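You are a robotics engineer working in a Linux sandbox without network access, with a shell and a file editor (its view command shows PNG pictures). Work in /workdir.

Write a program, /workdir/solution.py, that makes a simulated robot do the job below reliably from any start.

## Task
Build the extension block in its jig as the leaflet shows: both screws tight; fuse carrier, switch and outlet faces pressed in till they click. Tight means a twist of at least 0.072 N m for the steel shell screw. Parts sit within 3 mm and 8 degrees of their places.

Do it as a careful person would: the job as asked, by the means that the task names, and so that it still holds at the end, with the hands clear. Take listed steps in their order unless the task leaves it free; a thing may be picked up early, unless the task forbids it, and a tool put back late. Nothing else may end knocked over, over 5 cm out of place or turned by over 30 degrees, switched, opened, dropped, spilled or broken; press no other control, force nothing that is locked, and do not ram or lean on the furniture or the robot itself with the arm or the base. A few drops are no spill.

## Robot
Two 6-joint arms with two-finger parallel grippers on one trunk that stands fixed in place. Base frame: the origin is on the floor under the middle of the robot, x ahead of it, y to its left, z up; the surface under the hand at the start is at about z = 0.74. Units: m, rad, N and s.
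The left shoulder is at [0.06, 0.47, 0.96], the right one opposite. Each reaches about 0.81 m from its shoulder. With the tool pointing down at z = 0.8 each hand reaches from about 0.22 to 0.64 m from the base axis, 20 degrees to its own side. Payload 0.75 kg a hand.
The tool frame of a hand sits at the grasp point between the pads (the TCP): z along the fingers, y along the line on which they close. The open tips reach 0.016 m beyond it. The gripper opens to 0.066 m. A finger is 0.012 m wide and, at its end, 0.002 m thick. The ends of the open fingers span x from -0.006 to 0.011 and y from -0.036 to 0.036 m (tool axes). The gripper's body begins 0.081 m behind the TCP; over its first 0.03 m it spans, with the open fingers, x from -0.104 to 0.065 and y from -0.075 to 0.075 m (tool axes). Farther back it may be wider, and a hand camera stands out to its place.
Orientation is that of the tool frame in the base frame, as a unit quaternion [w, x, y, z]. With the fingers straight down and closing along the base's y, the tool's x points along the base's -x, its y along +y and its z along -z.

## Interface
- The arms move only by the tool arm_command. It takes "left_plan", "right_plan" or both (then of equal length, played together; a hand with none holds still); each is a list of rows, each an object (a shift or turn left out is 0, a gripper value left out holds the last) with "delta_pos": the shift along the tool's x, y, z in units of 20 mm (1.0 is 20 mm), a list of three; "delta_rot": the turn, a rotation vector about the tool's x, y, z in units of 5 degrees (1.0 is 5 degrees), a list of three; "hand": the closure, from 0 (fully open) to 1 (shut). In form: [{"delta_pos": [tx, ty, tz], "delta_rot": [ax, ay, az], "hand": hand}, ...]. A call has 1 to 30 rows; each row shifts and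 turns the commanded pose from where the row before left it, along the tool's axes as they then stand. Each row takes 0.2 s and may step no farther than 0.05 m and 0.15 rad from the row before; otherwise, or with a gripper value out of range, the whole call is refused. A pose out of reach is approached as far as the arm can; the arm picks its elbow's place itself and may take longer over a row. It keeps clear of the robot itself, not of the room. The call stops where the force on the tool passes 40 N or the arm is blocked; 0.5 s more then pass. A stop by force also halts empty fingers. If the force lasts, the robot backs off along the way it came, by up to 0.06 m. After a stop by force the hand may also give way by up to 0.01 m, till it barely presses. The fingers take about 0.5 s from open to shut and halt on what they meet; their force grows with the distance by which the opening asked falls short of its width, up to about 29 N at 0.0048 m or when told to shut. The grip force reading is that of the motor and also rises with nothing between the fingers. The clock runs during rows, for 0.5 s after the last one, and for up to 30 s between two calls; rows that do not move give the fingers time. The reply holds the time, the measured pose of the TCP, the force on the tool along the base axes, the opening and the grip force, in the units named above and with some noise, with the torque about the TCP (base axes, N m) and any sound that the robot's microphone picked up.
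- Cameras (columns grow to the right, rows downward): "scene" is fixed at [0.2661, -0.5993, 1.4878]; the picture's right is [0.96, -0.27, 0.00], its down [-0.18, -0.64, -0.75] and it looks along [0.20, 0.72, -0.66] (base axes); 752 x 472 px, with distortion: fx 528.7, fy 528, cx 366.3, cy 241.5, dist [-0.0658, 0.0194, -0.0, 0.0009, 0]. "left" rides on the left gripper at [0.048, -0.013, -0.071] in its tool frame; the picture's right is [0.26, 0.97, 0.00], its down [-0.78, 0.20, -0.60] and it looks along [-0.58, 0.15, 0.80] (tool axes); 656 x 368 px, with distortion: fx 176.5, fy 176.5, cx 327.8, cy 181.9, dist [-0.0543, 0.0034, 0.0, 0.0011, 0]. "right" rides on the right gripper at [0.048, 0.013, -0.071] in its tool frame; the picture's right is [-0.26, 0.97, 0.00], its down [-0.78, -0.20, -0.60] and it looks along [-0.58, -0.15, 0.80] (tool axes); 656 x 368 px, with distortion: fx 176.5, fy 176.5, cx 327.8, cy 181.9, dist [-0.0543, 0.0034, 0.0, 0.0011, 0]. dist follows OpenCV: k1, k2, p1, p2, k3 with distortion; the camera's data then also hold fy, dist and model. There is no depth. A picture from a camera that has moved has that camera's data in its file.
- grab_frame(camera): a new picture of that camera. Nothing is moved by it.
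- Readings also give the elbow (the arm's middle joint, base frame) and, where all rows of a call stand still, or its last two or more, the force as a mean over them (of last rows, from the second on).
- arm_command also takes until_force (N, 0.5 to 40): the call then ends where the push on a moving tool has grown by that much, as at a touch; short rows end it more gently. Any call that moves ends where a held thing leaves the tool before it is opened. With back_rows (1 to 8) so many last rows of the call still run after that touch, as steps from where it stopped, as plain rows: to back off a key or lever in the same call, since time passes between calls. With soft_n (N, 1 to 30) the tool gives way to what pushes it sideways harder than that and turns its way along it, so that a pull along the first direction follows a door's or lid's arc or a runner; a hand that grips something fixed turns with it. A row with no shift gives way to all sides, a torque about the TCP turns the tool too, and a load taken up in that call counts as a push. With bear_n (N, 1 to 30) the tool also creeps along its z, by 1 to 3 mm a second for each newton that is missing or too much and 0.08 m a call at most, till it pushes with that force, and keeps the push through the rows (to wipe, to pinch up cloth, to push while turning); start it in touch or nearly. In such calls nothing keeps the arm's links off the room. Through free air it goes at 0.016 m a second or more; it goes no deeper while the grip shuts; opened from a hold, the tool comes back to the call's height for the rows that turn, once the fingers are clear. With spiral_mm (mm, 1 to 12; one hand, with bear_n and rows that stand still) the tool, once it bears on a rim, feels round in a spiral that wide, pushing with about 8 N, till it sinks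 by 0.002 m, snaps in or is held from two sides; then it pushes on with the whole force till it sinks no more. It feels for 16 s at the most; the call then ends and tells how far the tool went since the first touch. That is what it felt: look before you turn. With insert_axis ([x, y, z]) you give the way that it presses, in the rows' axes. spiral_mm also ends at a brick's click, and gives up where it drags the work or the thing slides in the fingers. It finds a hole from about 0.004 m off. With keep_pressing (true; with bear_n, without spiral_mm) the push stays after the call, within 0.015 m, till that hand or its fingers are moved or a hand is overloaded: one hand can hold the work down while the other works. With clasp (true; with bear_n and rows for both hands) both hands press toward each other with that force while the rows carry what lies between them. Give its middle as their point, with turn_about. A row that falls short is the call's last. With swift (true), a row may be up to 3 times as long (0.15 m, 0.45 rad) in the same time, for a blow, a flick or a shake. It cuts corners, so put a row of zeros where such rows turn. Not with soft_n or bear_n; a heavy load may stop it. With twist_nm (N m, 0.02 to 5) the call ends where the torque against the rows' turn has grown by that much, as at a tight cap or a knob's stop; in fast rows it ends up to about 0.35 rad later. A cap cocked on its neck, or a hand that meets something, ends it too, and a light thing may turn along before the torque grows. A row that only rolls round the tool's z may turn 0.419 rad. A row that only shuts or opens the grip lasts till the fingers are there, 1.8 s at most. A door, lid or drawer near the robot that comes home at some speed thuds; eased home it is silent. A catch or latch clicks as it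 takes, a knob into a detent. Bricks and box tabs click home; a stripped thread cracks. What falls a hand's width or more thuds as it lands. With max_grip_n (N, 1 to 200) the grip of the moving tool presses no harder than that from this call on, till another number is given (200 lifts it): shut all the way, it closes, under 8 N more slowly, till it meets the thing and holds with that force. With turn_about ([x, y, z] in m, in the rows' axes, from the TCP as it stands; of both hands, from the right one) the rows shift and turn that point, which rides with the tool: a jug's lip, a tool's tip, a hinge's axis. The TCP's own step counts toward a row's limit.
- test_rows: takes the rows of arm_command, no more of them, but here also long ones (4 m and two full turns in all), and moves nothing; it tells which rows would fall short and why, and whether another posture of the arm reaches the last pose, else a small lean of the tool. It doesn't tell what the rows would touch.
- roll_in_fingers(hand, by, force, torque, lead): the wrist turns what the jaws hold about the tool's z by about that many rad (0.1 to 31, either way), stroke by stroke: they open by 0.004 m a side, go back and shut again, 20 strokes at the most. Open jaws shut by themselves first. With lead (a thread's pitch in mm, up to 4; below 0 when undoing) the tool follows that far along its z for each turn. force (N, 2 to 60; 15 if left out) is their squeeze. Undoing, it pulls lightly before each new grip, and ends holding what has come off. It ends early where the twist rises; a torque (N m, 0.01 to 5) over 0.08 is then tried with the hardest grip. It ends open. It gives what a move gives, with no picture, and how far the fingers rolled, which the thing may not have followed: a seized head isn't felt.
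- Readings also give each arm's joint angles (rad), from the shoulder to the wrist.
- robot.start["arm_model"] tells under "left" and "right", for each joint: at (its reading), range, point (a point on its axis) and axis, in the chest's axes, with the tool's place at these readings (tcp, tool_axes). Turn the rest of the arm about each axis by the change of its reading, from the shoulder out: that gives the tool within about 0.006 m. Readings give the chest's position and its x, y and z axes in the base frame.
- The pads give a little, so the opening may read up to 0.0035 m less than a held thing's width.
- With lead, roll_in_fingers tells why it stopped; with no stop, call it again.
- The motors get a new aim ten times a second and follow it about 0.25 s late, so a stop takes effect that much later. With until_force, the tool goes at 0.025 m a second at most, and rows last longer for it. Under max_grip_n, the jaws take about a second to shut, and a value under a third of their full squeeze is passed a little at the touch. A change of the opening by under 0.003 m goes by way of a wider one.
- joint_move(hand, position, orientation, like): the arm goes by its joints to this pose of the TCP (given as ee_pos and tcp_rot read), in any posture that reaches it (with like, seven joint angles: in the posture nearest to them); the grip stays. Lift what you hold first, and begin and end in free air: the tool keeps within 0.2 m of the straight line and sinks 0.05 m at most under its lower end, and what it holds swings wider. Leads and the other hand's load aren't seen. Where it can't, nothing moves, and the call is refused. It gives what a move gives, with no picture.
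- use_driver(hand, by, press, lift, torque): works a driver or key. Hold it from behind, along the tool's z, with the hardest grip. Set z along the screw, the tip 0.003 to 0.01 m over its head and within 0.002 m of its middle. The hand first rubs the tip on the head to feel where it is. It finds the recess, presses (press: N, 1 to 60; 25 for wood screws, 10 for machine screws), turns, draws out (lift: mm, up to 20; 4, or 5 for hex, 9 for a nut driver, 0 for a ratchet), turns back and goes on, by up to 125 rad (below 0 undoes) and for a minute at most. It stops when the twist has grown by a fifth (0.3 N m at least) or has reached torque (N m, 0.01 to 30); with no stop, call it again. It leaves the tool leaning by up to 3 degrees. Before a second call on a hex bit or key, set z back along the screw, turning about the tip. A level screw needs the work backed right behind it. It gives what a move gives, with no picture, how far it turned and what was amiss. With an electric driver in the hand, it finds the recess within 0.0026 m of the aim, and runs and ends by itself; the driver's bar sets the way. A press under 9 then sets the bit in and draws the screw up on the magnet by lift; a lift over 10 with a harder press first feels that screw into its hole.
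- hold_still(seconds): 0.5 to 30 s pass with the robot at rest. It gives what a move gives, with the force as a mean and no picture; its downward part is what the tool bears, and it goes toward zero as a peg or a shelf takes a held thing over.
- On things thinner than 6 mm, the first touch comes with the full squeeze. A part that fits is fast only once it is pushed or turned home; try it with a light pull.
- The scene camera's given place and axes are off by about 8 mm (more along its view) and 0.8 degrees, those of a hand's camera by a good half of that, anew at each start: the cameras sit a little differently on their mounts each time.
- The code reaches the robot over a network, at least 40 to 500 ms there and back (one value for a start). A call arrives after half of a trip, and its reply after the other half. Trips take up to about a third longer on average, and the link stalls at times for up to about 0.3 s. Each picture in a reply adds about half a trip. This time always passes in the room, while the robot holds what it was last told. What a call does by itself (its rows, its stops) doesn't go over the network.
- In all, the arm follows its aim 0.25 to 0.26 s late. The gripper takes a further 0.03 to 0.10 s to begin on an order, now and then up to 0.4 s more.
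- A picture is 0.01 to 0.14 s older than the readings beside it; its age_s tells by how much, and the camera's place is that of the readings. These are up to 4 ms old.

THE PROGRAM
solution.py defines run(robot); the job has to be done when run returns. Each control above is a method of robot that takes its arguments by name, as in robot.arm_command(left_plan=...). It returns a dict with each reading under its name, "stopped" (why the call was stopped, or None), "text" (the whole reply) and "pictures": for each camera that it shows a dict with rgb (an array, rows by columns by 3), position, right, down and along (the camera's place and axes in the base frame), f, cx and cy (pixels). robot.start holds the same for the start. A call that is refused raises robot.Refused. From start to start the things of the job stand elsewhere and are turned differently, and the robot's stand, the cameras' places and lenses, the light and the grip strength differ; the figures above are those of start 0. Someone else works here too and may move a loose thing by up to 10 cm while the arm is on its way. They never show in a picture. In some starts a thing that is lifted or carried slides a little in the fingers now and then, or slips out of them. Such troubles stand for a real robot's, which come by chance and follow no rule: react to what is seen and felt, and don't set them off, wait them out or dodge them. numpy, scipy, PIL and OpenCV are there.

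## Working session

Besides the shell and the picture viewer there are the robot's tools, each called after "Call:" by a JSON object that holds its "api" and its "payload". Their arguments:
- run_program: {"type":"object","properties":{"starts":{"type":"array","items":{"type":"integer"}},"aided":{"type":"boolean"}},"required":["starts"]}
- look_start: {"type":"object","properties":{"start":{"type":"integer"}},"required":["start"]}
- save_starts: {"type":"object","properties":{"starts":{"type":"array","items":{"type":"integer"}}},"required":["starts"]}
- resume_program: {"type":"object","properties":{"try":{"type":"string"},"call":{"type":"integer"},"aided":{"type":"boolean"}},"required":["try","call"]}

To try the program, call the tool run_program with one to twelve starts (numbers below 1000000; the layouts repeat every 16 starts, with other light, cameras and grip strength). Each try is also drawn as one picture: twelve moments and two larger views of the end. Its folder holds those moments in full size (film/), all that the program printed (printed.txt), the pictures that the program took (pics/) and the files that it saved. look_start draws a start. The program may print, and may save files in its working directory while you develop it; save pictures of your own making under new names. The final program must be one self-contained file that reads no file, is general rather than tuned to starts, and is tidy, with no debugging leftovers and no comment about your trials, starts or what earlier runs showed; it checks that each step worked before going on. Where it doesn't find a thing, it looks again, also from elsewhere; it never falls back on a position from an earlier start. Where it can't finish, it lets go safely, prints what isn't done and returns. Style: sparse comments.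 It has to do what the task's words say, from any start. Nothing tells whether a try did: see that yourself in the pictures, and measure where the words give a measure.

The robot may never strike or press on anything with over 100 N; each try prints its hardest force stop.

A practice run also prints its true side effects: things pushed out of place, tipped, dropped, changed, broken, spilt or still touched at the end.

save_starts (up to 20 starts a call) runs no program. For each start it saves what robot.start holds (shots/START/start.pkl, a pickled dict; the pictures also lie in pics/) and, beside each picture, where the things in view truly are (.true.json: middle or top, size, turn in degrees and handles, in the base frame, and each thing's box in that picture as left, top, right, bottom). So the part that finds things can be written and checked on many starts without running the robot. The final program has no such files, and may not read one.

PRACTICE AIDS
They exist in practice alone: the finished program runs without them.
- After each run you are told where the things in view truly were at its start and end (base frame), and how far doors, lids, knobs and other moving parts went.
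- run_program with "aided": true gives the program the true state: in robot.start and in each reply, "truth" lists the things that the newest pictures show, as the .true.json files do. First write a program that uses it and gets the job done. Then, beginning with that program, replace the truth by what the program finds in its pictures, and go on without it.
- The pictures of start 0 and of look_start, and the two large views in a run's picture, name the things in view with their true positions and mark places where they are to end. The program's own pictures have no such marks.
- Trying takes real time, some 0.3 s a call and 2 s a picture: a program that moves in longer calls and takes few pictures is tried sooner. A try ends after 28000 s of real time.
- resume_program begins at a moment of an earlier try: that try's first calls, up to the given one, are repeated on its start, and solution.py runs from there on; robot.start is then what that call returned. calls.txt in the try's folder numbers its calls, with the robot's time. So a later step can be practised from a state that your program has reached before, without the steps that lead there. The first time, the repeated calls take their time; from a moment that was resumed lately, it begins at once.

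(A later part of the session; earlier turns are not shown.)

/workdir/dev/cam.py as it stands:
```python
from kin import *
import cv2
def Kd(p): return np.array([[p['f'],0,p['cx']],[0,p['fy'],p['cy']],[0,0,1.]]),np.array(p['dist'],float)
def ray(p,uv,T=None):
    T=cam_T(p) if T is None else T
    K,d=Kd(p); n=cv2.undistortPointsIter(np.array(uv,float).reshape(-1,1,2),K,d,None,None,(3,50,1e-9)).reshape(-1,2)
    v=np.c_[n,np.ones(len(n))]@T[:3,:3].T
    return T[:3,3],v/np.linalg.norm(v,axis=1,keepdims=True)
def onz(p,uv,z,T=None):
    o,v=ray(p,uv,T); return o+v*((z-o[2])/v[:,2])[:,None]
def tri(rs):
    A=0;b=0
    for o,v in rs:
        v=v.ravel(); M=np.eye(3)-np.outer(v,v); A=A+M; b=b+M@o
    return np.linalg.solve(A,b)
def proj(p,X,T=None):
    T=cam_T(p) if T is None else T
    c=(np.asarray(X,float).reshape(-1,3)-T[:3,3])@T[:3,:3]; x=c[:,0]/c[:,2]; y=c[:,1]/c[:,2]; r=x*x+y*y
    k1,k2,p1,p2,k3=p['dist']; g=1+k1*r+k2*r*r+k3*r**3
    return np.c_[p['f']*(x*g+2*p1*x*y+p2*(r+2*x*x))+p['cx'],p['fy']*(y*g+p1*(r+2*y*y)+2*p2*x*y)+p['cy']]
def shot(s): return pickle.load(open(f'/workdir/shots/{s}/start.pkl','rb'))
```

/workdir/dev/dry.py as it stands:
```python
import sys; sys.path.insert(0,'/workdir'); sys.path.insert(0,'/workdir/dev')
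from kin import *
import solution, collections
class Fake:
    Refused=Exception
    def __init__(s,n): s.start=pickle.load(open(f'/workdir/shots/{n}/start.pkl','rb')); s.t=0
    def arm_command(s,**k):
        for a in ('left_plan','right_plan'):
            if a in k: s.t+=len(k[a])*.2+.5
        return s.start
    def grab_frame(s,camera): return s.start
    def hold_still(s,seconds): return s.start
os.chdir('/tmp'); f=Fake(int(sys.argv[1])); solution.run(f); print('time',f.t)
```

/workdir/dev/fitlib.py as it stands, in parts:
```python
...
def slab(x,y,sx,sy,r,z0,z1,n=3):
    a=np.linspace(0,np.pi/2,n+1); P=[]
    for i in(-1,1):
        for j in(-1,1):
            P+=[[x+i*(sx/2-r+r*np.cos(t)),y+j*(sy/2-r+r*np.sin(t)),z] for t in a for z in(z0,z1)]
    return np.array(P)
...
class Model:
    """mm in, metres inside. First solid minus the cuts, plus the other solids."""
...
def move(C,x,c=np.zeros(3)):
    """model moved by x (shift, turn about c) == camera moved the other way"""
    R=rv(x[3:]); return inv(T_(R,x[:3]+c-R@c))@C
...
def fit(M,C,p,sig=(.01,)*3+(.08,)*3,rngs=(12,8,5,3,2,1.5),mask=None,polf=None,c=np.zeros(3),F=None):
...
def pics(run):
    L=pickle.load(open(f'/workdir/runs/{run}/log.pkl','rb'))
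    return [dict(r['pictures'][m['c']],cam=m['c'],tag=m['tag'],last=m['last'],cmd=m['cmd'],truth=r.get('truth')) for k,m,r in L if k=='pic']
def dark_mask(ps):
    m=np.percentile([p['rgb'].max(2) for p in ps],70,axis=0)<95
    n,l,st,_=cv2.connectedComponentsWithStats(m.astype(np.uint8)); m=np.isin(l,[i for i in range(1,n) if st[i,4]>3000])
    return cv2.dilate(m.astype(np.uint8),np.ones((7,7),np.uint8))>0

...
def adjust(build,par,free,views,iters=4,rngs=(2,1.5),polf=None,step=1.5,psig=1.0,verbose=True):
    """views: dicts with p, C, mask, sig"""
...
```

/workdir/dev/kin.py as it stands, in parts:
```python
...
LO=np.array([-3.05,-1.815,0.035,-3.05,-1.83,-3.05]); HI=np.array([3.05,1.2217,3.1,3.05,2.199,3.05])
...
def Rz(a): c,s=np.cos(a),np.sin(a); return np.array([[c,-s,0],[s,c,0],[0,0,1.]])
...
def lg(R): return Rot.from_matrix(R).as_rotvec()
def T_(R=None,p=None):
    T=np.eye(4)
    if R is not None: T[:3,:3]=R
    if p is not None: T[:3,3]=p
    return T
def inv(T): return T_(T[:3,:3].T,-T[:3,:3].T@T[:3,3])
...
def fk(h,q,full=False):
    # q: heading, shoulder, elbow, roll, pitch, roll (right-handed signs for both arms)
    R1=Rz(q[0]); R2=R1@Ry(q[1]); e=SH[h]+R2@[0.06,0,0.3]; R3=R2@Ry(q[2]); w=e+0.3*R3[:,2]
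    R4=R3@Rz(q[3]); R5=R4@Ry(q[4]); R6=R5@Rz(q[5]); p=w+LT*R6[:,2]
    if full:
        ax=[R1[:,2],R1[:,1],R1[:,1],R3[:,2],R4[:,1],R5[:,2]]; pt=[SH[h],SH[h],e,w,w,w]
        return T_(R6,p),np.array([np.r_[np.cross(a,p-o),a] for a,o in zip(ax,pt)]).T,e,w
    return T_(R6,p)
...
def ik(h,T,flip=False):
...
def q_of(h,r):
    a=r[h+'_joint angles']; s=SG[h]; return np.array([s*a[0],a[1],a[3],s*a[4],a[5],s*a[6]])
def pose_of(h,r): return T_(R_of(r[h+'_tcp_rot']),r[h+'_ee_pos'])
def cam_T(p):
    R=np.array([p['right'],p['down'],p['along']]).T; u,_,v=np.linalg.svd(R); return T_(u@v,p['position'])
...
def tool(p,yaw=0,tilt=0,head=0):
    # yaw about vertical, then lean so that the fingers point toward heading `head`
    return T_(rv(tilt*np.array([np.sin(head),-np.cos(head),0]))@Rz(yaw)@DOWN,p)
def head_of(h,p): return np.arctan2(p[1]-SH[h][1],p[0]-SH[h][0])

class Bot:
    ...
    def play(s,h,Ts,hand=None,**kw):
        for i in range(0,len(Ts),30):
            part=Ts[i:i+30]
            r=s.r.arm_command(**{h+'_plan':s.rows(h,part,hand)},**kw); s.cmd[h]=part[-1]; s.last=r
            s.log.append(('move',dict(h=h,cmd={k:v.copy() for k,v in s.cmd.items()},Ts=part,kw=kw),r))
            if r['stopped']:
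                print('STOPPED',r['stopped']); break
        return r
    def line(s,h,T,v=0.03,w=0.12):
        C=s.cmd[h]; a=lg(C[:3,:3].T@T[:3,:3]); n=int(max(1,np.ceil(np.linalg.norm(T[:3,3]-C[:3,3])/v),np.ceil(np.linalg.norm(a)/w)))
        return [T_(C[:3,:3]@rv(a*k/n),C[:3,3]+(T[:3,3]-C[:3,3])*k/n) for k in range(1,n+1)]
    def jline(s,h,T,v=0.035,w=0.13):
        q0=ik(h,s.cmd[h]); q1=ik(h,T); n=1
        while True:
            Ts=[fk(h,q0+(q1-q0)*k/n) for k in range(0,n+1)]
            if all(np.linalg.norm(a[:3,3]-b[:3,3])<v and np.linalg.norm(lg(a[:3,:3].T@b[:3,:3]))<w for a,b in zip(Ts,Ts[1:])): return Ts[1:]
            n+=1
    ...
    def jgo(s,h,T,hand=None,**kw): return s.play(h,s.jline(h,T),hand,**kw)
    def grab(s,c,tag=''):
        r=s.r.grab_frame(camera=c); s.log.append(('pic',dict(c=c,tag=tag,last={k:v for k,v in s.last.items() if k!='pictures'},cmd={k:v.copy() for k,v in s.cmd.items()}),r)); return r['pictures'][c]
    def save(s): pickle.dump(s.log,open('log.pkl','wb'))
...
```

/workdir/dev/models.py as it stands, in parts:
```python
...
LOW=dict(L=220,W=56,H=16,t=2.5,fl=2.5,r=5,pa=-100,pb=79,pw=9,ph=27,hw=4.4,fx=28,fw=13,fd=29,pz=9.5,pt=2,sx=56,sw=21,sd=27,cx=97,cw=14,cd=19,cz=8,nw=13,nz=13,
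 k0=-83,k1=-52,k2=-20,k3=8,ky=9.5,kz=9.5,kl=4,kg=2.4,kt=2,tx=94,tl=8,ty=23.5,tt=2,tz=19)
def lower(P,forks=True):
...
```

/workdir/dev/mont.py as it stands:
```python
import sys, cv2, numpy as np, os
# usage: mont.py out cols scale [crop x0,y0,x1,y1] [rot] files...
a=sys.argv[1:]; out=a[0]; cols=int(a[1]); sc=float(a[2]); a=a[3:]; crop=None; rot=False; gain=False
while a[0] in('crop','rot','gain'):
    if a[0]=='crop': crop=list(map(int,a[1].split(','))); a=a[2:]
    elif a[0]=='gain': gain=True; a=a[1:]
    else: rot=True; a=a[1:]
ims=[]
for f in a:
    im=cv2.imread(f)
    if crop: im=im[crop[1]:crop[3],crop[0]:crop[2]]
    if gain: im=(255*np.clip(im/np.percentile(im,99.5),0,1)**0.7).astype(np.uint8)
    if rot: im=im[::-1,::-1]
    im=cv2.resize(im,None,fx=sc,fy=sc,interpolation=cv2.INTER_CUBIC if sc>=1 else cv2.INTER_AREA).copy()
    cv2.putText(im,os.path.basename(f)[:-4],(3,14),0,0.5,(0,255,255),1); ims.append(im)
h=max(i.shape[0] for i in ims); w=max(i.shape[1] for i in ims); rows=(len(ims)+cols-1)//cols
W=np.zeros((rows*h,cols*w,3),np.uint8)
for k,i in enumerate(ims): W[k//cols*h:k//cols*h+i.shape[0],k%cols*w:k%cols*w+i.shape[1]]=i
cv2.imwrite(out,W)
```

Call:
{"api": "run_program", "payload": {"starts": [14,13,2]}}

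```text
start 14: the program crashed; ended at 194 s after 127 calls; force stops 0; side effects: none; picture: runs/005_start14/film.png
truly, at the start (base frame, m): grey cord sleeve middle [0.34, -0.108, 0.75], turned -97.0 degrees; upper block shell middle [0.443, 0.045, 0.759], turned -90.0 degrees; brass contact strip middle [0.59, 0.25, 0.761], turned -90.0 degrees; brass contact strip middle [0.55, 0.25, 0.761], turned -90.0 degrees; blue fuse carrier middle [0.42, -0.107, 0.767], turned -49.0 degrees; black mains switch middle [0.349, -0.051, 0.756], turned 60.0 degrees; steel shell screw middle [0.496, -0.01, 0.762], turned 12.0 degrees; steel shell screw middle [0.523, -0.197, 0.762], turned -38.0 degrees; pink outlet face middle [0.454, 0.198, 0.758], turned 102.0 degrees; pink outlet face middle [0.621, 0.061, 0.758], turned 55.0 degrees; pink outlet face middle [0.334, 0.027, 0.746], turned 96.0 degrees; cross screwdriver middle [0.444, -0.192, 0.858], turned 92.0 degrees; extension block work board middle [0.505, 0.045, 0.775], turned -90.0 degrees; lower block shell middle [0.55, 0.045, 0.765], turned -90.0 degrees; cross screwdriver middle [0.574, -0.289, 0.858], turned 92.0 degrees; white socket module middle [0.45, -0.32, 0.765], turned -90.0 degrees
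truly, at the end (base frame, m): grey cord sleeve middle [0.34, -0.108, 0.75], turned -97.0 degrees; upper block shell middle [0.443, 0.045, 0.759], turned -90.0 degrees; brass contact strip middle [0.59, 0.25, 0.761], turned -90.0 degrees; brass contact strip middle [0.55, 0.25, 0.761], turned -90.0 degrees; blue fuse carrier middle [0.42, -0.107, 0.767], turned -49.0 degrees; black mains switch middle [0.349, -0.051, 0.756], turned 60.0 degrees; steel shell screw middle [0.496, -0.01, 0.762], turned 12.0 degrees; steel shell screw middle [0.523, -0.197, 0.762], turned -38.0 degrees; pink outlet face middle [0.454, 0.198, 0.758], turned 102.0 degrees; pink outlet face middle [0.621, 0.061, 0.758], turned 55.0 degrees; pink outlet face middle [0.334, 0.027, 0.746], turned 96.0 degrees; grey dimmer module middle [0.45, -0.43, 0.77], turned -90.0 degrees; cream switch module middle [0.45, -0.375, 0.768], turned -90.0 degrees; cross screwdriver middle [0.444, -0.192, 0.858], turned 92.0 degrees; white socket module middle [0.45, -0.32, 0.765], turned -90.0 degrees; cross screwdriver middle [0.574, -0.289, 0.858], turned 92.0 degrees
0 [-0.7012  0.4788  1.131   0.5244  1.7907 -2.4479]
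90 [-0.7012  0.4788  1.131   0.5244  1.7907 -0.8771]
180 [-0.7012  0.4788  1.131   0.5244  1.7907  0.6937]
Traceback (most recent call last):
  File "solution.py", line 24, in run
    T=tool([.48,.045+s*.07,.9 if s>0 else 1.0],0,D(15),head_of(h,[.48,.045+s*.07])); b.jgo(h,T); q=ik(h,T)
                                                                                     ~~~~~^^^^^
  File "/workdir/dev/kin.py", line 78, in jgo
    def jgo(s,h,T,hand=None,**kw): return s.play(h,s.jline(h,T),hand,**kw)
                                                   ~~~~~~~^^^^^
  File "/workdir/dev/kin.py", line 74, in jline
    Ts=[fk(h,q0+(q1-q0)*k/n) for k in range(0,n+1)]
                 ~~^~~
TypeError: unsupported operand type(s) for -: 'NoneType' and 'float'

start 13: the program crashed; ended at 177 s after 127 calls; force stops 0; side effects: none; picture: runs/005_start13/film.png
truly, at the start (base frame, m): grey cord sleeve middle [0.507, -0.177, 0.762], turned 93.0 degrees; upper block shell middle [0.443, 0.045, 0.759], turned -90.0 degrees; brass contact strip middle [0.59, 0.25, 0.761], turned -90.0 degrees; brass contact strip middle [0.55, 0.25, 0.761], turned -90.0 degrees; blue fuse carrier middle [0.363, -0.185, 0.746], turned 94.0 degrees; black mains switch middle [0.589, -0.215, 0.768], turned -109.0 degrees; steel shell screw middle [0.343, -0.077, 0.75], turned 87.0 degrees; pink outlet face middle [0.614, 0.103, 0.758], turned 11.0 degrees; pink outlet face middle [0.365, 0.128, 0.752], turned 96.0 degrees; pink outlet face middle [0.293, 0.236, 0.746], turned 0.0 degrees; cross screwdriver middle [0.444, -0.192, 0.858], turned 92.0 degrees; cross screwdriver middle [0.574, -0.289, 0.858], turned 92.0 degrees; white socket module middle [0.45, -0.32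, 0.765], turned -90.0 degrees; cream switch module middle [0.45, -0.375, 0.768], turned -90.0 degrees; extension block work board middle [0.505, 0.045, 0.775], turned -90.0 degrees; lower block shell middle [0.55, 0.045, 0.765], turned -90.0 degrees
truly, at the end (base frame, m): grey cord sleeve middle [0.507, -0.177, 0.762], turned 93.0 degrees; upper block shell middle [0.443, 0.045, 0.759], turned -90.0 degrees; brass contact strip middle [0.59, 0.25, 0.761], turned -90.0 degrees; brass contact strip middle [0.55, 0.25, 0.761], turned -90.0 degrees; blue fuse carrier middle [0.363, -0.185, 0.746], turned 94.0 degrees; black mains switch middle [0.589, -0.215, 0.768], turned -109.0 degrees; steel shell screw middle [0.343, -0.077, 0.75], turned 87.0 degrees; pink outlet face middle [0.614, 0.103, 0.758], turned 11.0 degrees; pink outlet face middle [0.365, 0.128, 0.752], turned 96.0 degrees; pink outlet face middle [0.293, 0.236, 0.746], turned 0.0 degrees; grey dimmer module middle [0.45, -0.43, 0.77], turned -90.0 degrees; cream switch module middle [0.45, -0.375, 0.768], turned -90.0 degrees; cross screwdriver middle [0.444, -0.192, 0.858], turned 92.0 degrees; panda eye middle [0.478, 0.405, 0.761], turned -90.0 degrees; white socket module middle [0.45, -0.32, 0.765], turned -90.0 degrees; cross screwdriver middle [0.574, -0.289, 0.858], turned 92.0 degrees
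0 [-0.7159  0.5971  0.9839  0.6001  1.9671 -2.4686]
90 [-0.7159  0.5971  0.9839  0.6001  1.9671 -0.8978]
180 [-0.7159  0.5971  0.9839  0.6001  1.9671  0.673 ]
Traceback (most recent call last):
  File "solution.py", line 24, in run
    T=tool([.48,.045+s*.07,.9 if s>0 else 1.0],0,D(15),head_of(h,[.48,.045+s*.07])); b.jgo(h,T); q=ik(h,T)
                                                                                     ~~~~~^^^^^
  File "/workdir/dev/kin.py", line 78, in jgo
    def jgo(s,h,T,hand=None,**kw): return s.play(h,s.jline(h,T),hand,**kw)
                                                   ~~~~~~~^^^^^
  File "/workdir/dev/kin.py", line 74, in jline
    Ts=[fk(h,q0+(q1-q0)*k/n) for k in range(0,n+1)]
                 ~~^~~
TypeError: unsupported operand type(s) for -: 'NoneType' and 'float'

start 2: the program crashed; ended at 170 s after 127 calls; force stops 0; side effects: none; picture: runs/005_start2/film.png
truly, at the start (base frame, m): grey cord sleeve middle [0.332, -0.036, 0.75], turned -26.0 degrees; upper block shell middle [0.444, -0.049, 0.759], turned -88.0 degrees; brass contact strip middle [0.59, 0.25, 0.761], turned -90.0 degrees; brass contact strip middle [0.55, 0.25, 0.761], turned -90.0 degrees; blue fuse carrier middle [0.557, -0.104, 0.767], turned -70.0 degrees; black mains switch middle [0.615, 0.111, 0.768], turned 96.0 degrees; steel shell screw middle [0.377, 0.135, 0.75], turned -58.0 degrees; pink outlet face middle [0.309, 0.019, 0.746], turned -100.0 degrees; pink outlet face middle [0.622, 0.041, 0.758], turned 154.0 degrees; pink outlet face middle [0.457, 0.156, 0.758], turned -87.0 degrees; cross screwdriver middle [0.444, -0.192, 0.858], turned 92.0 degrees; extension block work board middle [0.505, 0.045, 0.775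], turned -90.0 degrees; panda eye middle [0.478, 0.405, 0.761], turned -90.0 degrees; lower block shell middle [0.55, 0.045, 0.765], turned -90.0 degrees; cross screwdriver middle [0.574, -0.289, 0.858], turned 92.0 degrees; white socket module middle [0.45, -0.32, 0.765], turned -90.0 degrees
truly, at the end (base frame, m): grey cord sleeve middle [0.332, -0.036, 0.75], turned -26.0 degrees; upper block shell middle [0.444, -0.049, 0.759], turned -88.0 degrees; brass contact strip middle [0.59, 0.25, 0.761], turned -90.0 degrees; brass contact strip middle [0.55, 0.25, 0.761], turned -90.0 degrees; black mains switch middle [0.615, 0.111, 0.768], turned 96.0 degrees; steel shell screw middle [0.377, 0.135, 0.75], turned -58.0 degrees; pink outlet face middle [0.309, 0.019, 0.746], turned -100.0 degrees; pink outlet face middle [0.622, 0.041, 0.758], turned 154.0 degrees; pink outlet face middle [0.457, 0.156, 0.758], turned -87.0 degrees; grey dimmer module middle [0.45, -0.43, 0.77], turned -90.0 degrees; cream switch module middle [0.45, -0.375, 0.768], turned -90.0 degrees; cross screwdriver middle [0.444, -0.192, 0.858], turned 92.0 degrees; panda eye middle [0.478, 0.405, 0.761], turned -90.0 degrees; red switch rocker middle [0.445, -0.63, 0.757], turned -90.0 degrees; wall unit work board middle [0.505, -0.535, 0.775], turned -90.0 degrees; wall unit case middle [0.525, -0.535, 0.767], turned -90.0 degrees
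0 [-0.6407  0.7327  0.7148  0.4496  2.1886 -2.6877]
90 [-0.6407  0.7327  0.7148  0.4496  2.1886 -1.1169]
180 [-0.6407  0.7327  0.7148  0.4496  2.1886  0.4539]
Traceback (most recent call last):
  File "solution.py", line 24, in run
    T=tool([.48,.045+s*.07,.9 if s>0 else 1.0],0,D(15),head_of(h,[.48,.045+s*.07])); b.jgo(h,T); q=ik(h,T)
                                                                                     ~~~~~^^^^^
  File "/workdir/dev/kin.py", line 78, in jgo
    def jgo(s,h,T,hand=None,**kw): return s.play(h,s.jline(h,T),hand,**kw)
                                                   ~~~~~~~^^^^^
  File "/workdir/dev/kin.py", line 74, in jline
    Ts=[fk(h,q0+(q1-q0)*k/n) for k in range(0,n+1)]
                 ~~^~~
TypeError: unsupported operand type(s) for -: 'NoneType' and 'float'
```

```bash
cd /workdir/dev; ls -la --time-style=full-iso ../runs/005_start*/log.pkl ../runs/005_start*/solution.py | cut -c30-; python3 -c "
from kin import *
L=pickle.load(open('../runs/005_start14/log.pkl','rb'))
def qm(h,r):
    q=q_of(h,r); T,J,_,_=fk(h,q,True); M=pose_of(h,r); e=np.r_[M[:3,3]-T[:3,3],lg(M[:3,:3]@T[:3,:3].T)]; W=np.r_[[1e4]*3,[1.5e3]*3]**2
    return q+np.linalg.solve(J.T@(J*W[:,None])+np.eye(6)*1.5e3**2,J.T@(W*e))
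k0=[i for i,(k,m,r) in enumerate(L) if k=='pic'][8]; q0=None
for k,m,r in L[k0+2:k0+63]:
    h='left'; q=qm(h,r); qc=ik(h,m['cmd'][h])
    if q0 is None: q0=qc
    print(len(m['Ts']),' '.join('%5.0f'%x for x in (qc-q0)*1e3),'|',' '.join('%5.1f'%x for x in (qc-q)*1e3),'|',r['left_ft_force'],r['left_torque'])
"; cd ..; python3 dev/mont.py v/a.png 3 1.0 gain $(ls runs/005_start14/pics/*.png | tail -n +4 | head -9)
```

```text
7457 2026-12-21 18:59:27.751365175 +0000 ../runs/005_start13/log.pkl
2555 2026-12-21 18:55:22.500925304 +0000 ../runs/005_start13/solution.py
8195 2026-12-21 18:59:40.827365625 +0000 ../runs/005_start14/log.pkl
2555 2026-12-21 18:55:21.283305860 +0000 ../runs/005_start14/solution.py
9006 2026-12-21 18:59:20.031364909 +0000 ../runs/005_start2/log.pkl
2555 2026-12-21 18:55:22.206138255 +0000 ../runs/005_start2/solution.py
13     0     0     0     0     0     0 |  -1.6   4.3  -0.8  -3.5  -6.9   3.5 | [-9.4, 7.5, -0.6] [0.04, -0.07, 0.07]
1     2     4    -4     4     4     4 |   0.4   4.3   0.3   7.1  -1.3   0.6 | [-3.0, 3.1, 1.1] [-0.02, 0.1, -0.01]
1     4     8    -8     8     8     8 |   2.6   4.8  -3.5   4.6  -2.3   4.1 | [-9.5, 7.8, -0.2] [-0.1, -0.05, 0.02]
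1     6    12   -12    12    12    12 |   4.3   3.0  -0.8   3.2  -6.7   9.0 | [-8.1, 6.4, 0.5] [-0.07, 0.05, 0.08]
1     8    16   -16    16    16    16 |   2.0   6.0  -4.8   9.2  -0.8  -3.5 | [-6.7, 5.0, 0.9] [0.11, 0.07, 0.04]
1    10    20   -20    20    20    20 |   3.8   0.9   1.3   7.3  -6.5   0.5 | [-8.4, 7.1, 0.0] [-0.12, -0.02, 0.06]
1    12    24   -24    24    24    24 |   5.5   3.4  -1.7  -0.1  -3.7   4.7 | [-8.3, 6.6, 0.3] [-0.13, 0.02, 0.01]
1    14    28   -28    28    28    28 |   4.8   1.6  -1.5   3.3  -5.6   3.9 | [-9.5, 7.2, -0.7] [-0.12, -0.01, 0.09]
1    16    32   -32    32    32    32 |   6.5   1.7  -2.2   5.7  -3.5   7.1 | [-8.6, 6.6, -0.2] [-0.06, 0.09, 0.13]
1    18    36   -36    36    36    36 |   5.6  -1.3   4.6   6.9 -10.5   7.6 | [-9.9, 7.1, -0.5] [-0.14, -0.05, 0.09]
1    20    40   -40    40    40    40 |   6.4   2.0   1.3   1.5  -6.7   0.3 | [-8.6, 6.3, 0.9] [0.0, 0.01, 0.06]
1    22    44   -44    44    44    44 |   3.4   4.6  -2.7   7.3  -0.5   1.0 | [-8.0, 5.0, 0.8] [0.08, 0.04, 0.06]
1    24    48   -48    48    48    48 |   4.6   2.5  -1.8   7.9  -2.5   3.2 | [-8.5, 7.7, 0.3] [-0.12, 0.03, 0.08]
1    22    44   -44    44    44    44 |   2.6  -1.9   3.3   2.8  -7.1  -0.6 | [-8.5, 6.2, 0.2] [-0.1, -0.01, 0.07]
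1    20    40   -40    40    40    40 |   0.8  -6.4   8.1  -0.4  -8.4  -1.6 | [-2.5, 2.7, 0.5] [0.14, 0.06, -0.11]
1    18    36   -36    36    36    36 |  -1.1 -10.3  12.3  -4.5 -12.5  -0.1 | [-0.7, 1.2, -0.4] [0.1, 0.01, -0.09]
1    16    32   -32    32    32    32 |  -3.4 -14.4  14.8   2.2  -7.1  -4.2 | [6.2, -3.4, 1.1] [0.13, 0.04, -0.01]
1    14    28   -28    28    28    28 |  -4.8 -18.9  14.3  -0.1  -9.2  -8.2 | [8.2, -6.8, 0.1] [0.09, 0.03, -0.09]
1    12    24   -24    24    24    24 |  -6.1 -22.6  17.1   1.4 -12.4  -1.9 | [8.9, -6.3, -2.6] [0.11, -0.08, -0.12]
1    10    20   -20    20    20    20 |  -5.6 -25.6  13.6  -3.1  -7.8  -0.5 | [11.1, -9.1, -1.7] [0.16, 0.02, -0.13]
1     8    16   -16    16    16    16 |  -7.0 -21.4   5.4   0.7   1.4  -3.7 | [12.3, -8.1, -1.4] [0.13, 0.02, -0.08]
1     6    12   -12    12    12    12 |  -4.7 -24.9   8.9  -3.6  -3.6  -5.0 | [6.9, -4.6, -2.4] [0.0, -0.1, -0.1]
1     4     8    -8     8     8     8 |  -5.9 -25.2  11.8   6.4  -6.9  -7.5 | [8.4, -7.5, -2.0] [0.09, -0.01, 0.01]
1     2     4    -4     4     4     4 |  -6.3 -27.8  15.3   1.9 -10.4  -8.7 | [9.8, -7.6, -1.9] [0.16, 0.01, -0.12]
1     0     0     0    -0     0     0 |  -6.3 -26.4  14.3   2.7  -5.8  -3.6 | [11.5, -9.0, -2.2] [0.1, 0.02, -0.11]
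1    -2    -4     4    -4    -4    -4 |  -5.9 -26.5  14.7  -1.0  -9.4  -3.4 | [10.4, -8.2, -2.6] [0.06, 0.0, -0.05]
1    -4    -8     8    -8    -8    -8 |  -6.4 -23.0  10.6   1.1  -4.2  -4.5 | [10.2, -8.8, -0.8] [0.17, 0.05, -0.04]
1    -6   -12    12   -12   -12   -12 |  -4.8 -25.6  14.3  -2.5  -8.6  -3.2 | [10.1, -8.7, -2.1] [0.12, 0.07, -0.1]
1    -8   -16    16   -16   -16   -16 |  -6.5 -27.9  18.4  -0.7 -14.9  -5.4 | [7.1, -5.2, -2.6] [0.07, -0.01, -0.08]
1    -6   -12    12   -12   -12   -12 |  -4.2 -23.1  10.6   3.7  -2.9   1.8 | [10.1, -9.1, -0.4] [0.13, 0.01, -0.07]
1    -4    -8     8    -8    -8    -8 |  -2.0 -18.7   6.3   7.8  -1.4   1.8 | [7.7, -6.0, -1.7] [-0.08, 0.06, 0.08]
1    -2    -4     4    -4    -4    -4 |  -0.1 -13.2   1.0   6.1  -7.3   4.4 | [-2.6, 1.7, -3.4] [-0.11, 0.0, 0.16]
1     0     0     0    -0     0     0 |   1.6  -9.5  -2.1   6.7  -0.4   2.0 | [2.1, -2.9, -0.8] [-0.01, 0.15, 0.09]
1     2     4    -4     4     4     4 |   3.9  -5.8  -3.3   4.5  -4.4   4.9 | [-5.5, 4.3, -1.8] [-0.11, 0.01, 0.04]
1     4     8    -8     8     8     8 |   5.8  -0.7  -3.9   2.1  -2.7   8.2 | [-6.9, 5.1, -1.1] [-0.1, 0.03, 0.1]
1     6    12   -12    12    12    12 |   6.4   3.0  -4.1   2.7  -0.6   1.6 | [-9.2, 7.1, -0.2] [-0.1, -0.01, 0.11]
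1     8    16   -16    16    16    16 |   4.4   4.4  -3.2   7.8  -3.5   1.0 | [-9.4, 6.7, 0.1] [-0.07, -0.04, 0.05]
1    10    20   -20    20    20    20 |   4.6   0.5   1.6   7.3  -7.8   2.9 | [-9.7, 7.0, -0.3] [-0.13, -0.02, 0.1]
1    12    24   -24    24    24    24 |   4.6   0.4   1.7   0.4  -6.6   3.6 | [-9.7, 7.8, -0.3] [-0.09, -0.02, 0.0]
1    14    28   -28    28    28    28 |   5.5   1.0   0.8   5.4  -5.0   3.9 | [-9.1, 6.9, -0.1] [-0.07, -0.09, 0.08]
1    16    32   -32    32    32    32 |   5.9  -2.0   6.8   6.2 -11.6   5.6 | [-10.0, 7.5, 0.5] [-0.13, 0.0, 0.1]
1    18    36   -36    36    36    36 |   3.0   1.2   4.3   9.8  -7.7   4.8 | [-7.4, 5.3, 0.1] [0.0, 0.08, 0.06]
1    20    40   -40    40    40    40 |   4.3   4.5   0.1   4.9  -1.6   0.6 | [-7.8, 5.6, 0.8] [-0.1, 0.04, 0.08]
2    20    67   -68    76    25    32 |   5.0   0.1   1.9   3.3 -12.2  -4.4 | [-9.9, 7.0, -0.5] [0.01, 0.13, -0.04]
3    20    67   -68    76    25    32 |   4.6  -0.3   2.8   3.2 -11.9  -4.6 | [-8.4, 7.1, 0.9] [0.03, 0.12, -0.04]
4    16    43   -78    60    43    23 |   0.9 -23.7   1.5   4.5  -5.9  -3.4 | [1.0, -2.2, -4.0] [0.05, -0.02, 0.05]
3    32    28   -44    11    32    10 |   4.3 -26.5  14.5   4.0  -6.6  -7.7 | [11.1, -9.2, -1.0] [0.1, 0.05, -0.09]
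2    30    27   -41    78    77    62 |   2.6 -24.9  11.5   5.4  -1.2   4.7 | [11.5, -9.0, -2.2] [-0.13, 0.03, 0.12]
3    22    27   -67    78    41     2 |  -5.8 -21.1   0.5   4.4  -9.1 -10.5 | [-0.5, 1.3, -4.4] [0.1, 0.05, -0.1]
3    31    47    -7     3    42    36 |   3.2  -3.1  18.4  -0.2  -6.1   2.8 | [1.8, -1.9, 2.1] [-0.01, -0.08, 0.05]
3    31    47    -7     3    42    36 |   3.2  -3.7  18.4  -0.0  -8.1   3.7 | [1.5, -1.4, 1.7] [0.01, -0.09, 0.05]
3     2    48   -12    47    21    74 |  -4.0  -2.6  10.6   3.0 -11.9   7.4 | [-2.8, 2.5, 1.7] [-0.01, 0.09, 0.11]
3    20    55   -68    66    55    69 |   6.2  -1.6   4.6   4.2 -11.9  -2.9 | [-9.3, 8.6, -0.5] [-0.08, -0.03, -0.05]
4     8    58   -65     7    68    76 |  -5.8  -2.3   9.3  -0.4 -13.4   1.2 | [-7.6, 7.3, 0.0] [0.03, -0.08, -0.03]
4    19    26   -79    52    58    74 |   5.5 -28.1   0.4   8.2 -10.0  -0.6 | [0.0, -1.3, -3.3] [-0.01, 0.13, 0.07]
2    11    23   -29    64    77     5 |  -2.4 -27.2  13.6   5.7  -1.6  -0.9 | [11.8, -8.2, -2.0] [-0.01, 0.06, -0.04]
3    11    23   -29    64    77     5 |  -2.2 -26.6  13.2   5.3  -4.6  -1.8 | [6.9, -5.6, -1.9] [-0.07, -0.03, -0.04]
3    36    35   -33     2    54    82 |   5.7 -11.9   6.2  -3.3  -7.7   7.4 | [-1.1, 0.6, -1.7] [-0.01, -0.05, 0.05]
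4    33    63   -27    20    61    11 |   2.4   3.0  12.2   5.7  -4.2  -8.2 | [-1.1, -0.1, 2.7] [-0.02, -0.03, -0.07]
4     3    60   -67    30    25    59 |  -5.9  -1.7   5.1   3.3 -12.0   3.1 | [-5.4, 3.9, 0.6] [-0.01, 0.13, 0.04]
3   -37   195  -453   181   359   162 |  -5.8  -2.9   9.4   8.3 -11.7   0.4 | [-11.9, 10.6, -1.3] [-0.1, 0.02, 0.08]
```

View /workdir/v/a.png

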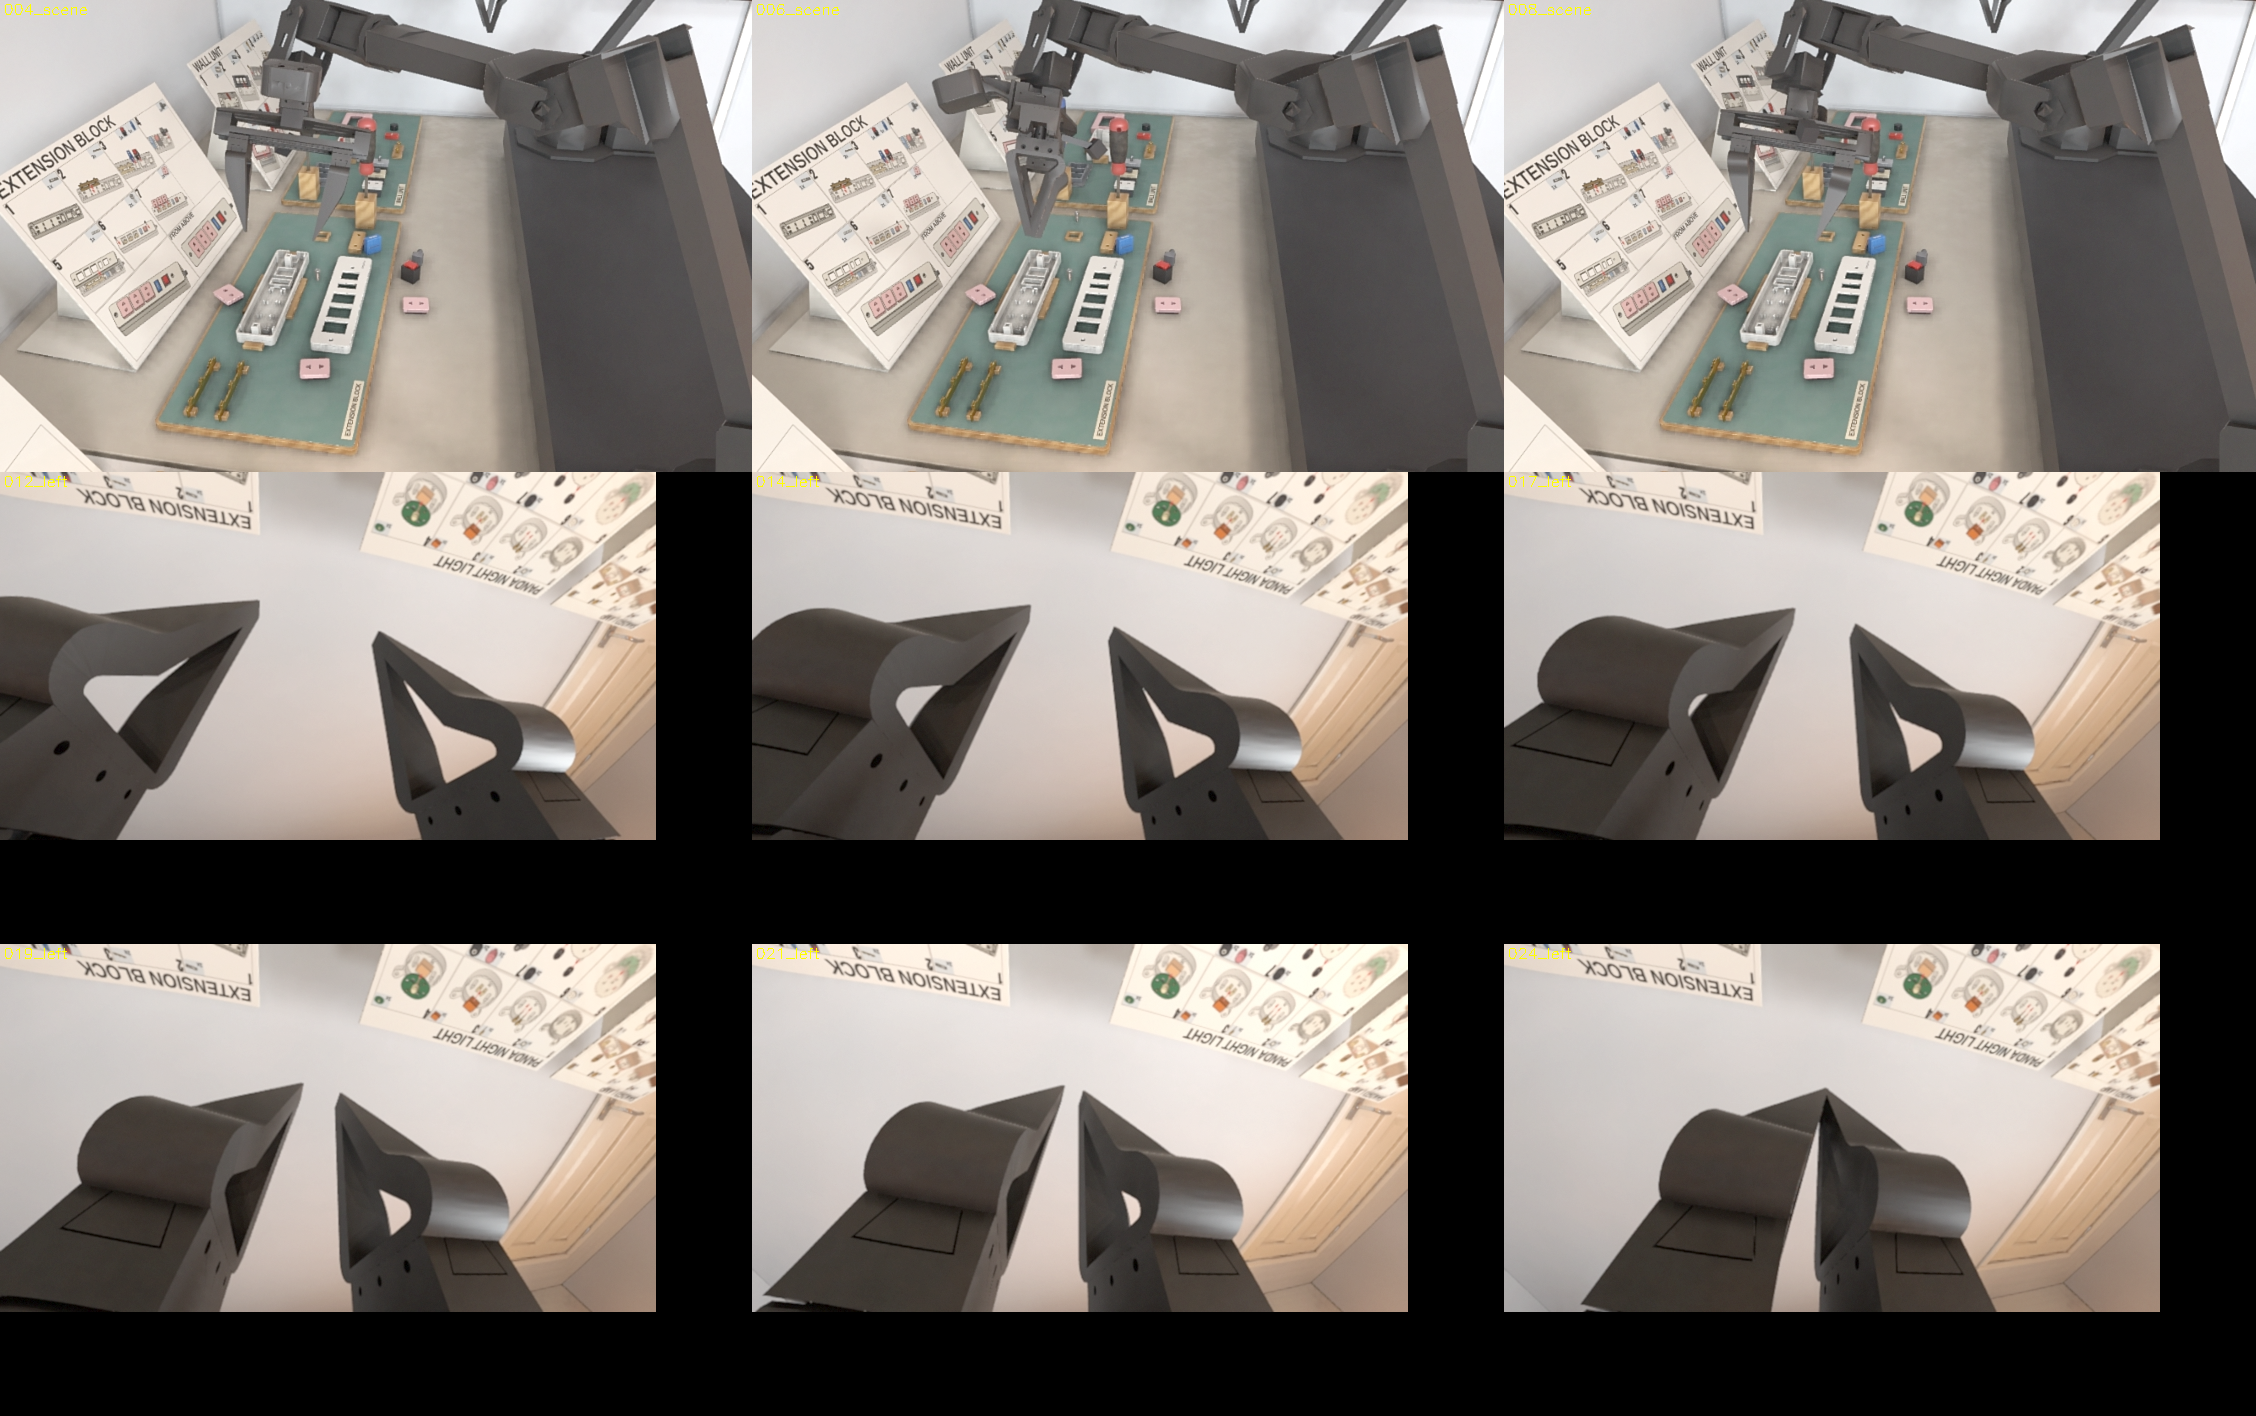

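```bash
cd /workdir; cat > solution.py <<'EOF'
import sys; sys.path.insert(0,'/workdir/dev')
from kin import *
D=np.radians
MID=np.array([0,-13,8,2,-6,0])*1e-3; HALF=np.array([5.5,14,8,4,4,5])*1e-3
def run(robot):
    b=Bot(robot); rng=np.random.default_rng(1)
    sid=[s for s in range(16) if np.allclose(pickle.load(open(f'/workdir/shots/{s}/start.pkl','rb'))['left_ee_pos'],robot.start['left_ee_pos'],atol=1e-3)][0]
    try:
        def at(h,p,yaw,tilt,head=None,tag='',hand=None,cam=None):
            T=tool(p,D(yaw),D(tilt),head_of(h,p) if head is None else D(head)); q=ik(h,T)
            if q is None or (q<LO).any() or (q>HI).any(): print('no ik',h,p,yaw,tilt); return
            U=T.copy(); U[2,3]+=.02
            if ik(h,U) is None: U=T
            b.play(h,b.jline(h,U)); b.play(h,[fk(h,q+MID)]*2,hand); b.grab(cam or h,tag); b.play(h,[U])
        def around(h,c,tag,yaws,dz=.045,tilt=28):
            for y in yaws:
                u=np.array([np.cos(D(y)),np.sin(D(y)),0]); at(h,np.array(c)+u*.012+[0,0,dz],y,tilt,y,tag)
        b.jgo('right',tool([.25,-.45,1.08]))
        h='left'
        if sid==14:
            T=tool([.53,.09,.83],D(-90),D(18),D(-90)); b.jgo(h,T); q=ik(h,T); U=T.copy(); U[2,3]+=.012
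            for k in range(8):
                b.play(h,[U,U]); b.play(h,b.line(h,T,.004),); b.log[-1][1]['e']='rep'
            for amp in (1.0,1.5):
              for k in range(8):
                qq=q+rng.uniform(-1,1,6)*.006
                b.play(h,[fk(h,qq+MID+(HALF+amp*.012*(1-i/7))*(-1)**i*[1,1,-1,1,1,1]) for i in range(8) for _ in range(2)]+[fk(h,qq+MID)]); b.log[-1][1]['e']='deg%.1f'%amp
            for rows in (1,2):
              for d in (0,2,4,6,9):
                for sg in (1,1,1,-1,-1,-1):
                    qq=q_of(h,b.last); b.play(h,[fk(h,qq+MID+sg*(HALF+d*1e-3)*[1,1,-1,1,1,1])]*rows+[fk(h,qq+MID)]); b.log[-1][1]['e']='pulse%d %d'%(rows,sg*d)
        if sid==0:
            b.jgo(h,tool([.45,.2,.9]))
            around(h,[.478,.155,.762],'sleeve',[30,-20,-70,-120,-160]); around(h,[.492,.057,.767],'fuse',[10,-40,-90,-120])
            around(h,[.369,.198,.753],'face',[60,0,-60,-120,-170]); around(h,[.55,.25,.761],'strip',[40,0,-40,-80,-120,-160],.04)
            around(h,[.57,.25,.761],'strip',[0,-20],.035,42)
            around(h,[.55,.12,.765],'shell',[0,-45,-90],.055); around(h,[.389,.08,.76],'upper',[20,-30,-80,-130],.05); around(h,[.389,-.02,.76],'upper',[-10,-60,-110],.05)
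        if sid==2:
            b.jgo(h,tool([.45,.2,.9]))
            around(h,[.377,.135,.752],'screw',[50,0,-50,-100,-150],.035,35); around(h,[.615,.111,.768],'switch',[-5,-30,-55],.05,35);  around(h,[.457,.156,.758],'face',[40,-10,-60,-110,-160],.04)
            around(h,[.332,-.036,.75],'sleeve',[-10,-50,-90,-130]); b.jgo(h,tool([.3,.2,.95])); b.jgo(h,tool([.25,.45,1.08]))
            h='right'; b.jgo(h,tool([.3,-.15,1.1])); b.jgo(h,tool([.33,-.04,.9])); around(h,[.332,-.036,.75],'sleeve',[30,80,130],.05)
        if sid in(9,13):
            b.jgo(h,tool([.35,.2,.95]))
            if sid==9: around(h,[.361,.033,.756],'switch',[20,-30,-80,-130,-170],.05)
            b.jgo(h,tool([.3,.2,.98])); b.jgo(h,tool([.25,.45,1.08])); h='right'; s=-1; n=0; b.jgo(h,tool([.3,-.15,1.1])); b.jgo(h,tool([.38,-.03,1.05]))
            while n<24:
                p=np.array([rng.uniform(.40,.58),rng.uniform(-.05,.05),rng.uniform(.86,.98)])
                T=tool(p,D(rng.uniform(-150,60))*s,D(rng.uniform(0,32)),head_of(h,p)+D(rng.uniform(-60,60))); q=ik(h,T)
                if q is None or q[2]<.55 or q[0]<.76 or (q<LO+.1).any() or (q>HI-.1).any(): continue
                C=T@np.array([[.26*s,-.775,-.579,.048],[.967,.2*s,.153*s,-.013*s],[0,-.6,.8,-.071],[0,0,0,1]]); c=(np.array([[.55,.10,.765],[.55,-.01,.765]])-C[:3,3])@C[:3,:3]; u=c[:,:2]/c[:,2:]
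                if (np.abs(u[:,0])>1.2).any() or (u[:,1]<-.95).any() or (u[:,1]>.0).any(): continue
                b.play(h,b.jline(h,T)+[T]); b.grab(h,'cal'); n+=1
    finally:
        b.save()
EOF
for s in 14 0 2 9; do python3 dev/dry.py $s; done
```

```text
time 146.40000000000003
time 143.2000000000001
time 95.80000000000007Traceback (most recent call last):
  File "/workdir/dev/dry.py", line 13, in <module>
    os.chdir('/tmp'); f=Fake(int(sys.argv[1])); solution.run(f); print('time',f.t)
                                                ~~~~~~~~~~~~^^^
  File "/workdir/solution.py", line 46, in run
    b.jgo(h,tool([.3,.2,.98])); b.jgo(h,tool([.25,.45,1.08])); h='right'; s=-1; n=0; b.jgo(h,tool([.3,-.15,1.1])); b.jgo(h,tool([.38,-.03,1.05]))
                                                                                                                   ~~~~~^^^^^^^^^^^^^^^^^^^^^^^^^
  File "/workdir/dev/kin.py", line 78, in jgo
    def jgo(s,h,T,hand=None,**kw): return s.play(h,s.jline(h,T),hand,**kw)
                                                   ~~~~~~~^^^^^
  File "/workdir/dev/kin.py", line 74, in jline
    Ts=[fk(h,q0+(q1-q0)*k/n) for k in range(0,n+1)]
                 ~~^~~
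TypeError: unsupported operand type(s) for -: 'NoneType' and 'float'
```

```bash
cd /workdir; sed -i 's/b.jgo(h,tool(\[.38,-.03,1.05\]))/b.jgo(h,tool([.36,-.05,1.03]))/' solution.py; python3 dev/dry.py 9; cd dev; cat > t4.py <<'EOF'
from models import *
import sys
LOW.update(H=16,t=3,fl=2.6,r=6,pa=-100,pb=79,pw=10,ph=26.6,hw=4.8,fx=28,fw=12.8,fd=28.8,pz=9.6,pt=2.4,sx=56,sw=20.8,sd=26.8,cx=97,cw=14.6,cd=18.8,cz=7,nw=13,nz=12,k0=-82,k1=-51,k2=-21,k3=8,ky=9.5,kz=9,kl=4.6,kg=2.8,kt=2.3,tx=94,tl=8,ty=23.3,tt=2.4,tz=20)
M0=Model([slab(0,0,220,56,5,0,16)],step=3); M=Model(**lower(LOW),step=2)
S=T_(Rz(-np.pi/2),[.55,.045,.752])
def views(run,tags=('cal',)):
    P=pics(run); V=[]; E={}
    for k,p in enumerate(P):
        if p['tag'] not in tags: continue
        h=p['cam']; mk=dark_mask([x for x in P if x['cam']==h and x['tag']!='fing'])
        C0=inv(S)@cam_T(p); rgb=p['rgb'].astype(np.float32); best=None
        F=np.clip(rgb.min(2)/(rgb.max(2)+5),0.6,0.9)*2+np.sqrt(rgb[...,0]/255)*.6; F=cv2.GaussianBlur(F,(0,0),1.2)
        for dx,dz in [(0,0),(.008,0),(-.008,0),(0,.012),(0,-.008)]:
            C,i=fit(M0,move(C0,np.array([dx,dx/2,dz,0,0,0])),p,(.015,)*3+(.06,)*3,(20,14,10,6,4),mk,lambda e:-1.*(e['ka']<0),F=F)
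            C,i=fit(M,C,p,(.015,)*3+(.06,)*3,(5,3,2,1.5),mk,white_pol)
            if i and(best is None or i['score']>best[1]['score']): best=C,i
            if best and best[1]['score']>.42: break
        C,i=fit(M,best[0],p,(.015,)*3+(.06,)*3,(2,1.5),mk,white_pol); V.append(dict(p=p,C=C,mask=mk,k=k,score=i['score'],H=i['H']))
    print(run,np.round([v['score'] for v in V],2)); pickle.dump(V,open(f'V_{run}.pkl','wb'))
if __name__=='__main__':
    for r in sys.argv[1:]: views(r)
EOF
(OMP_NUM_THREADS=1 python3 t4.py 005_start14 005_start13 005_start2 > t4.out 2>&1 &)
```

```text
time 92.29999999999998
```

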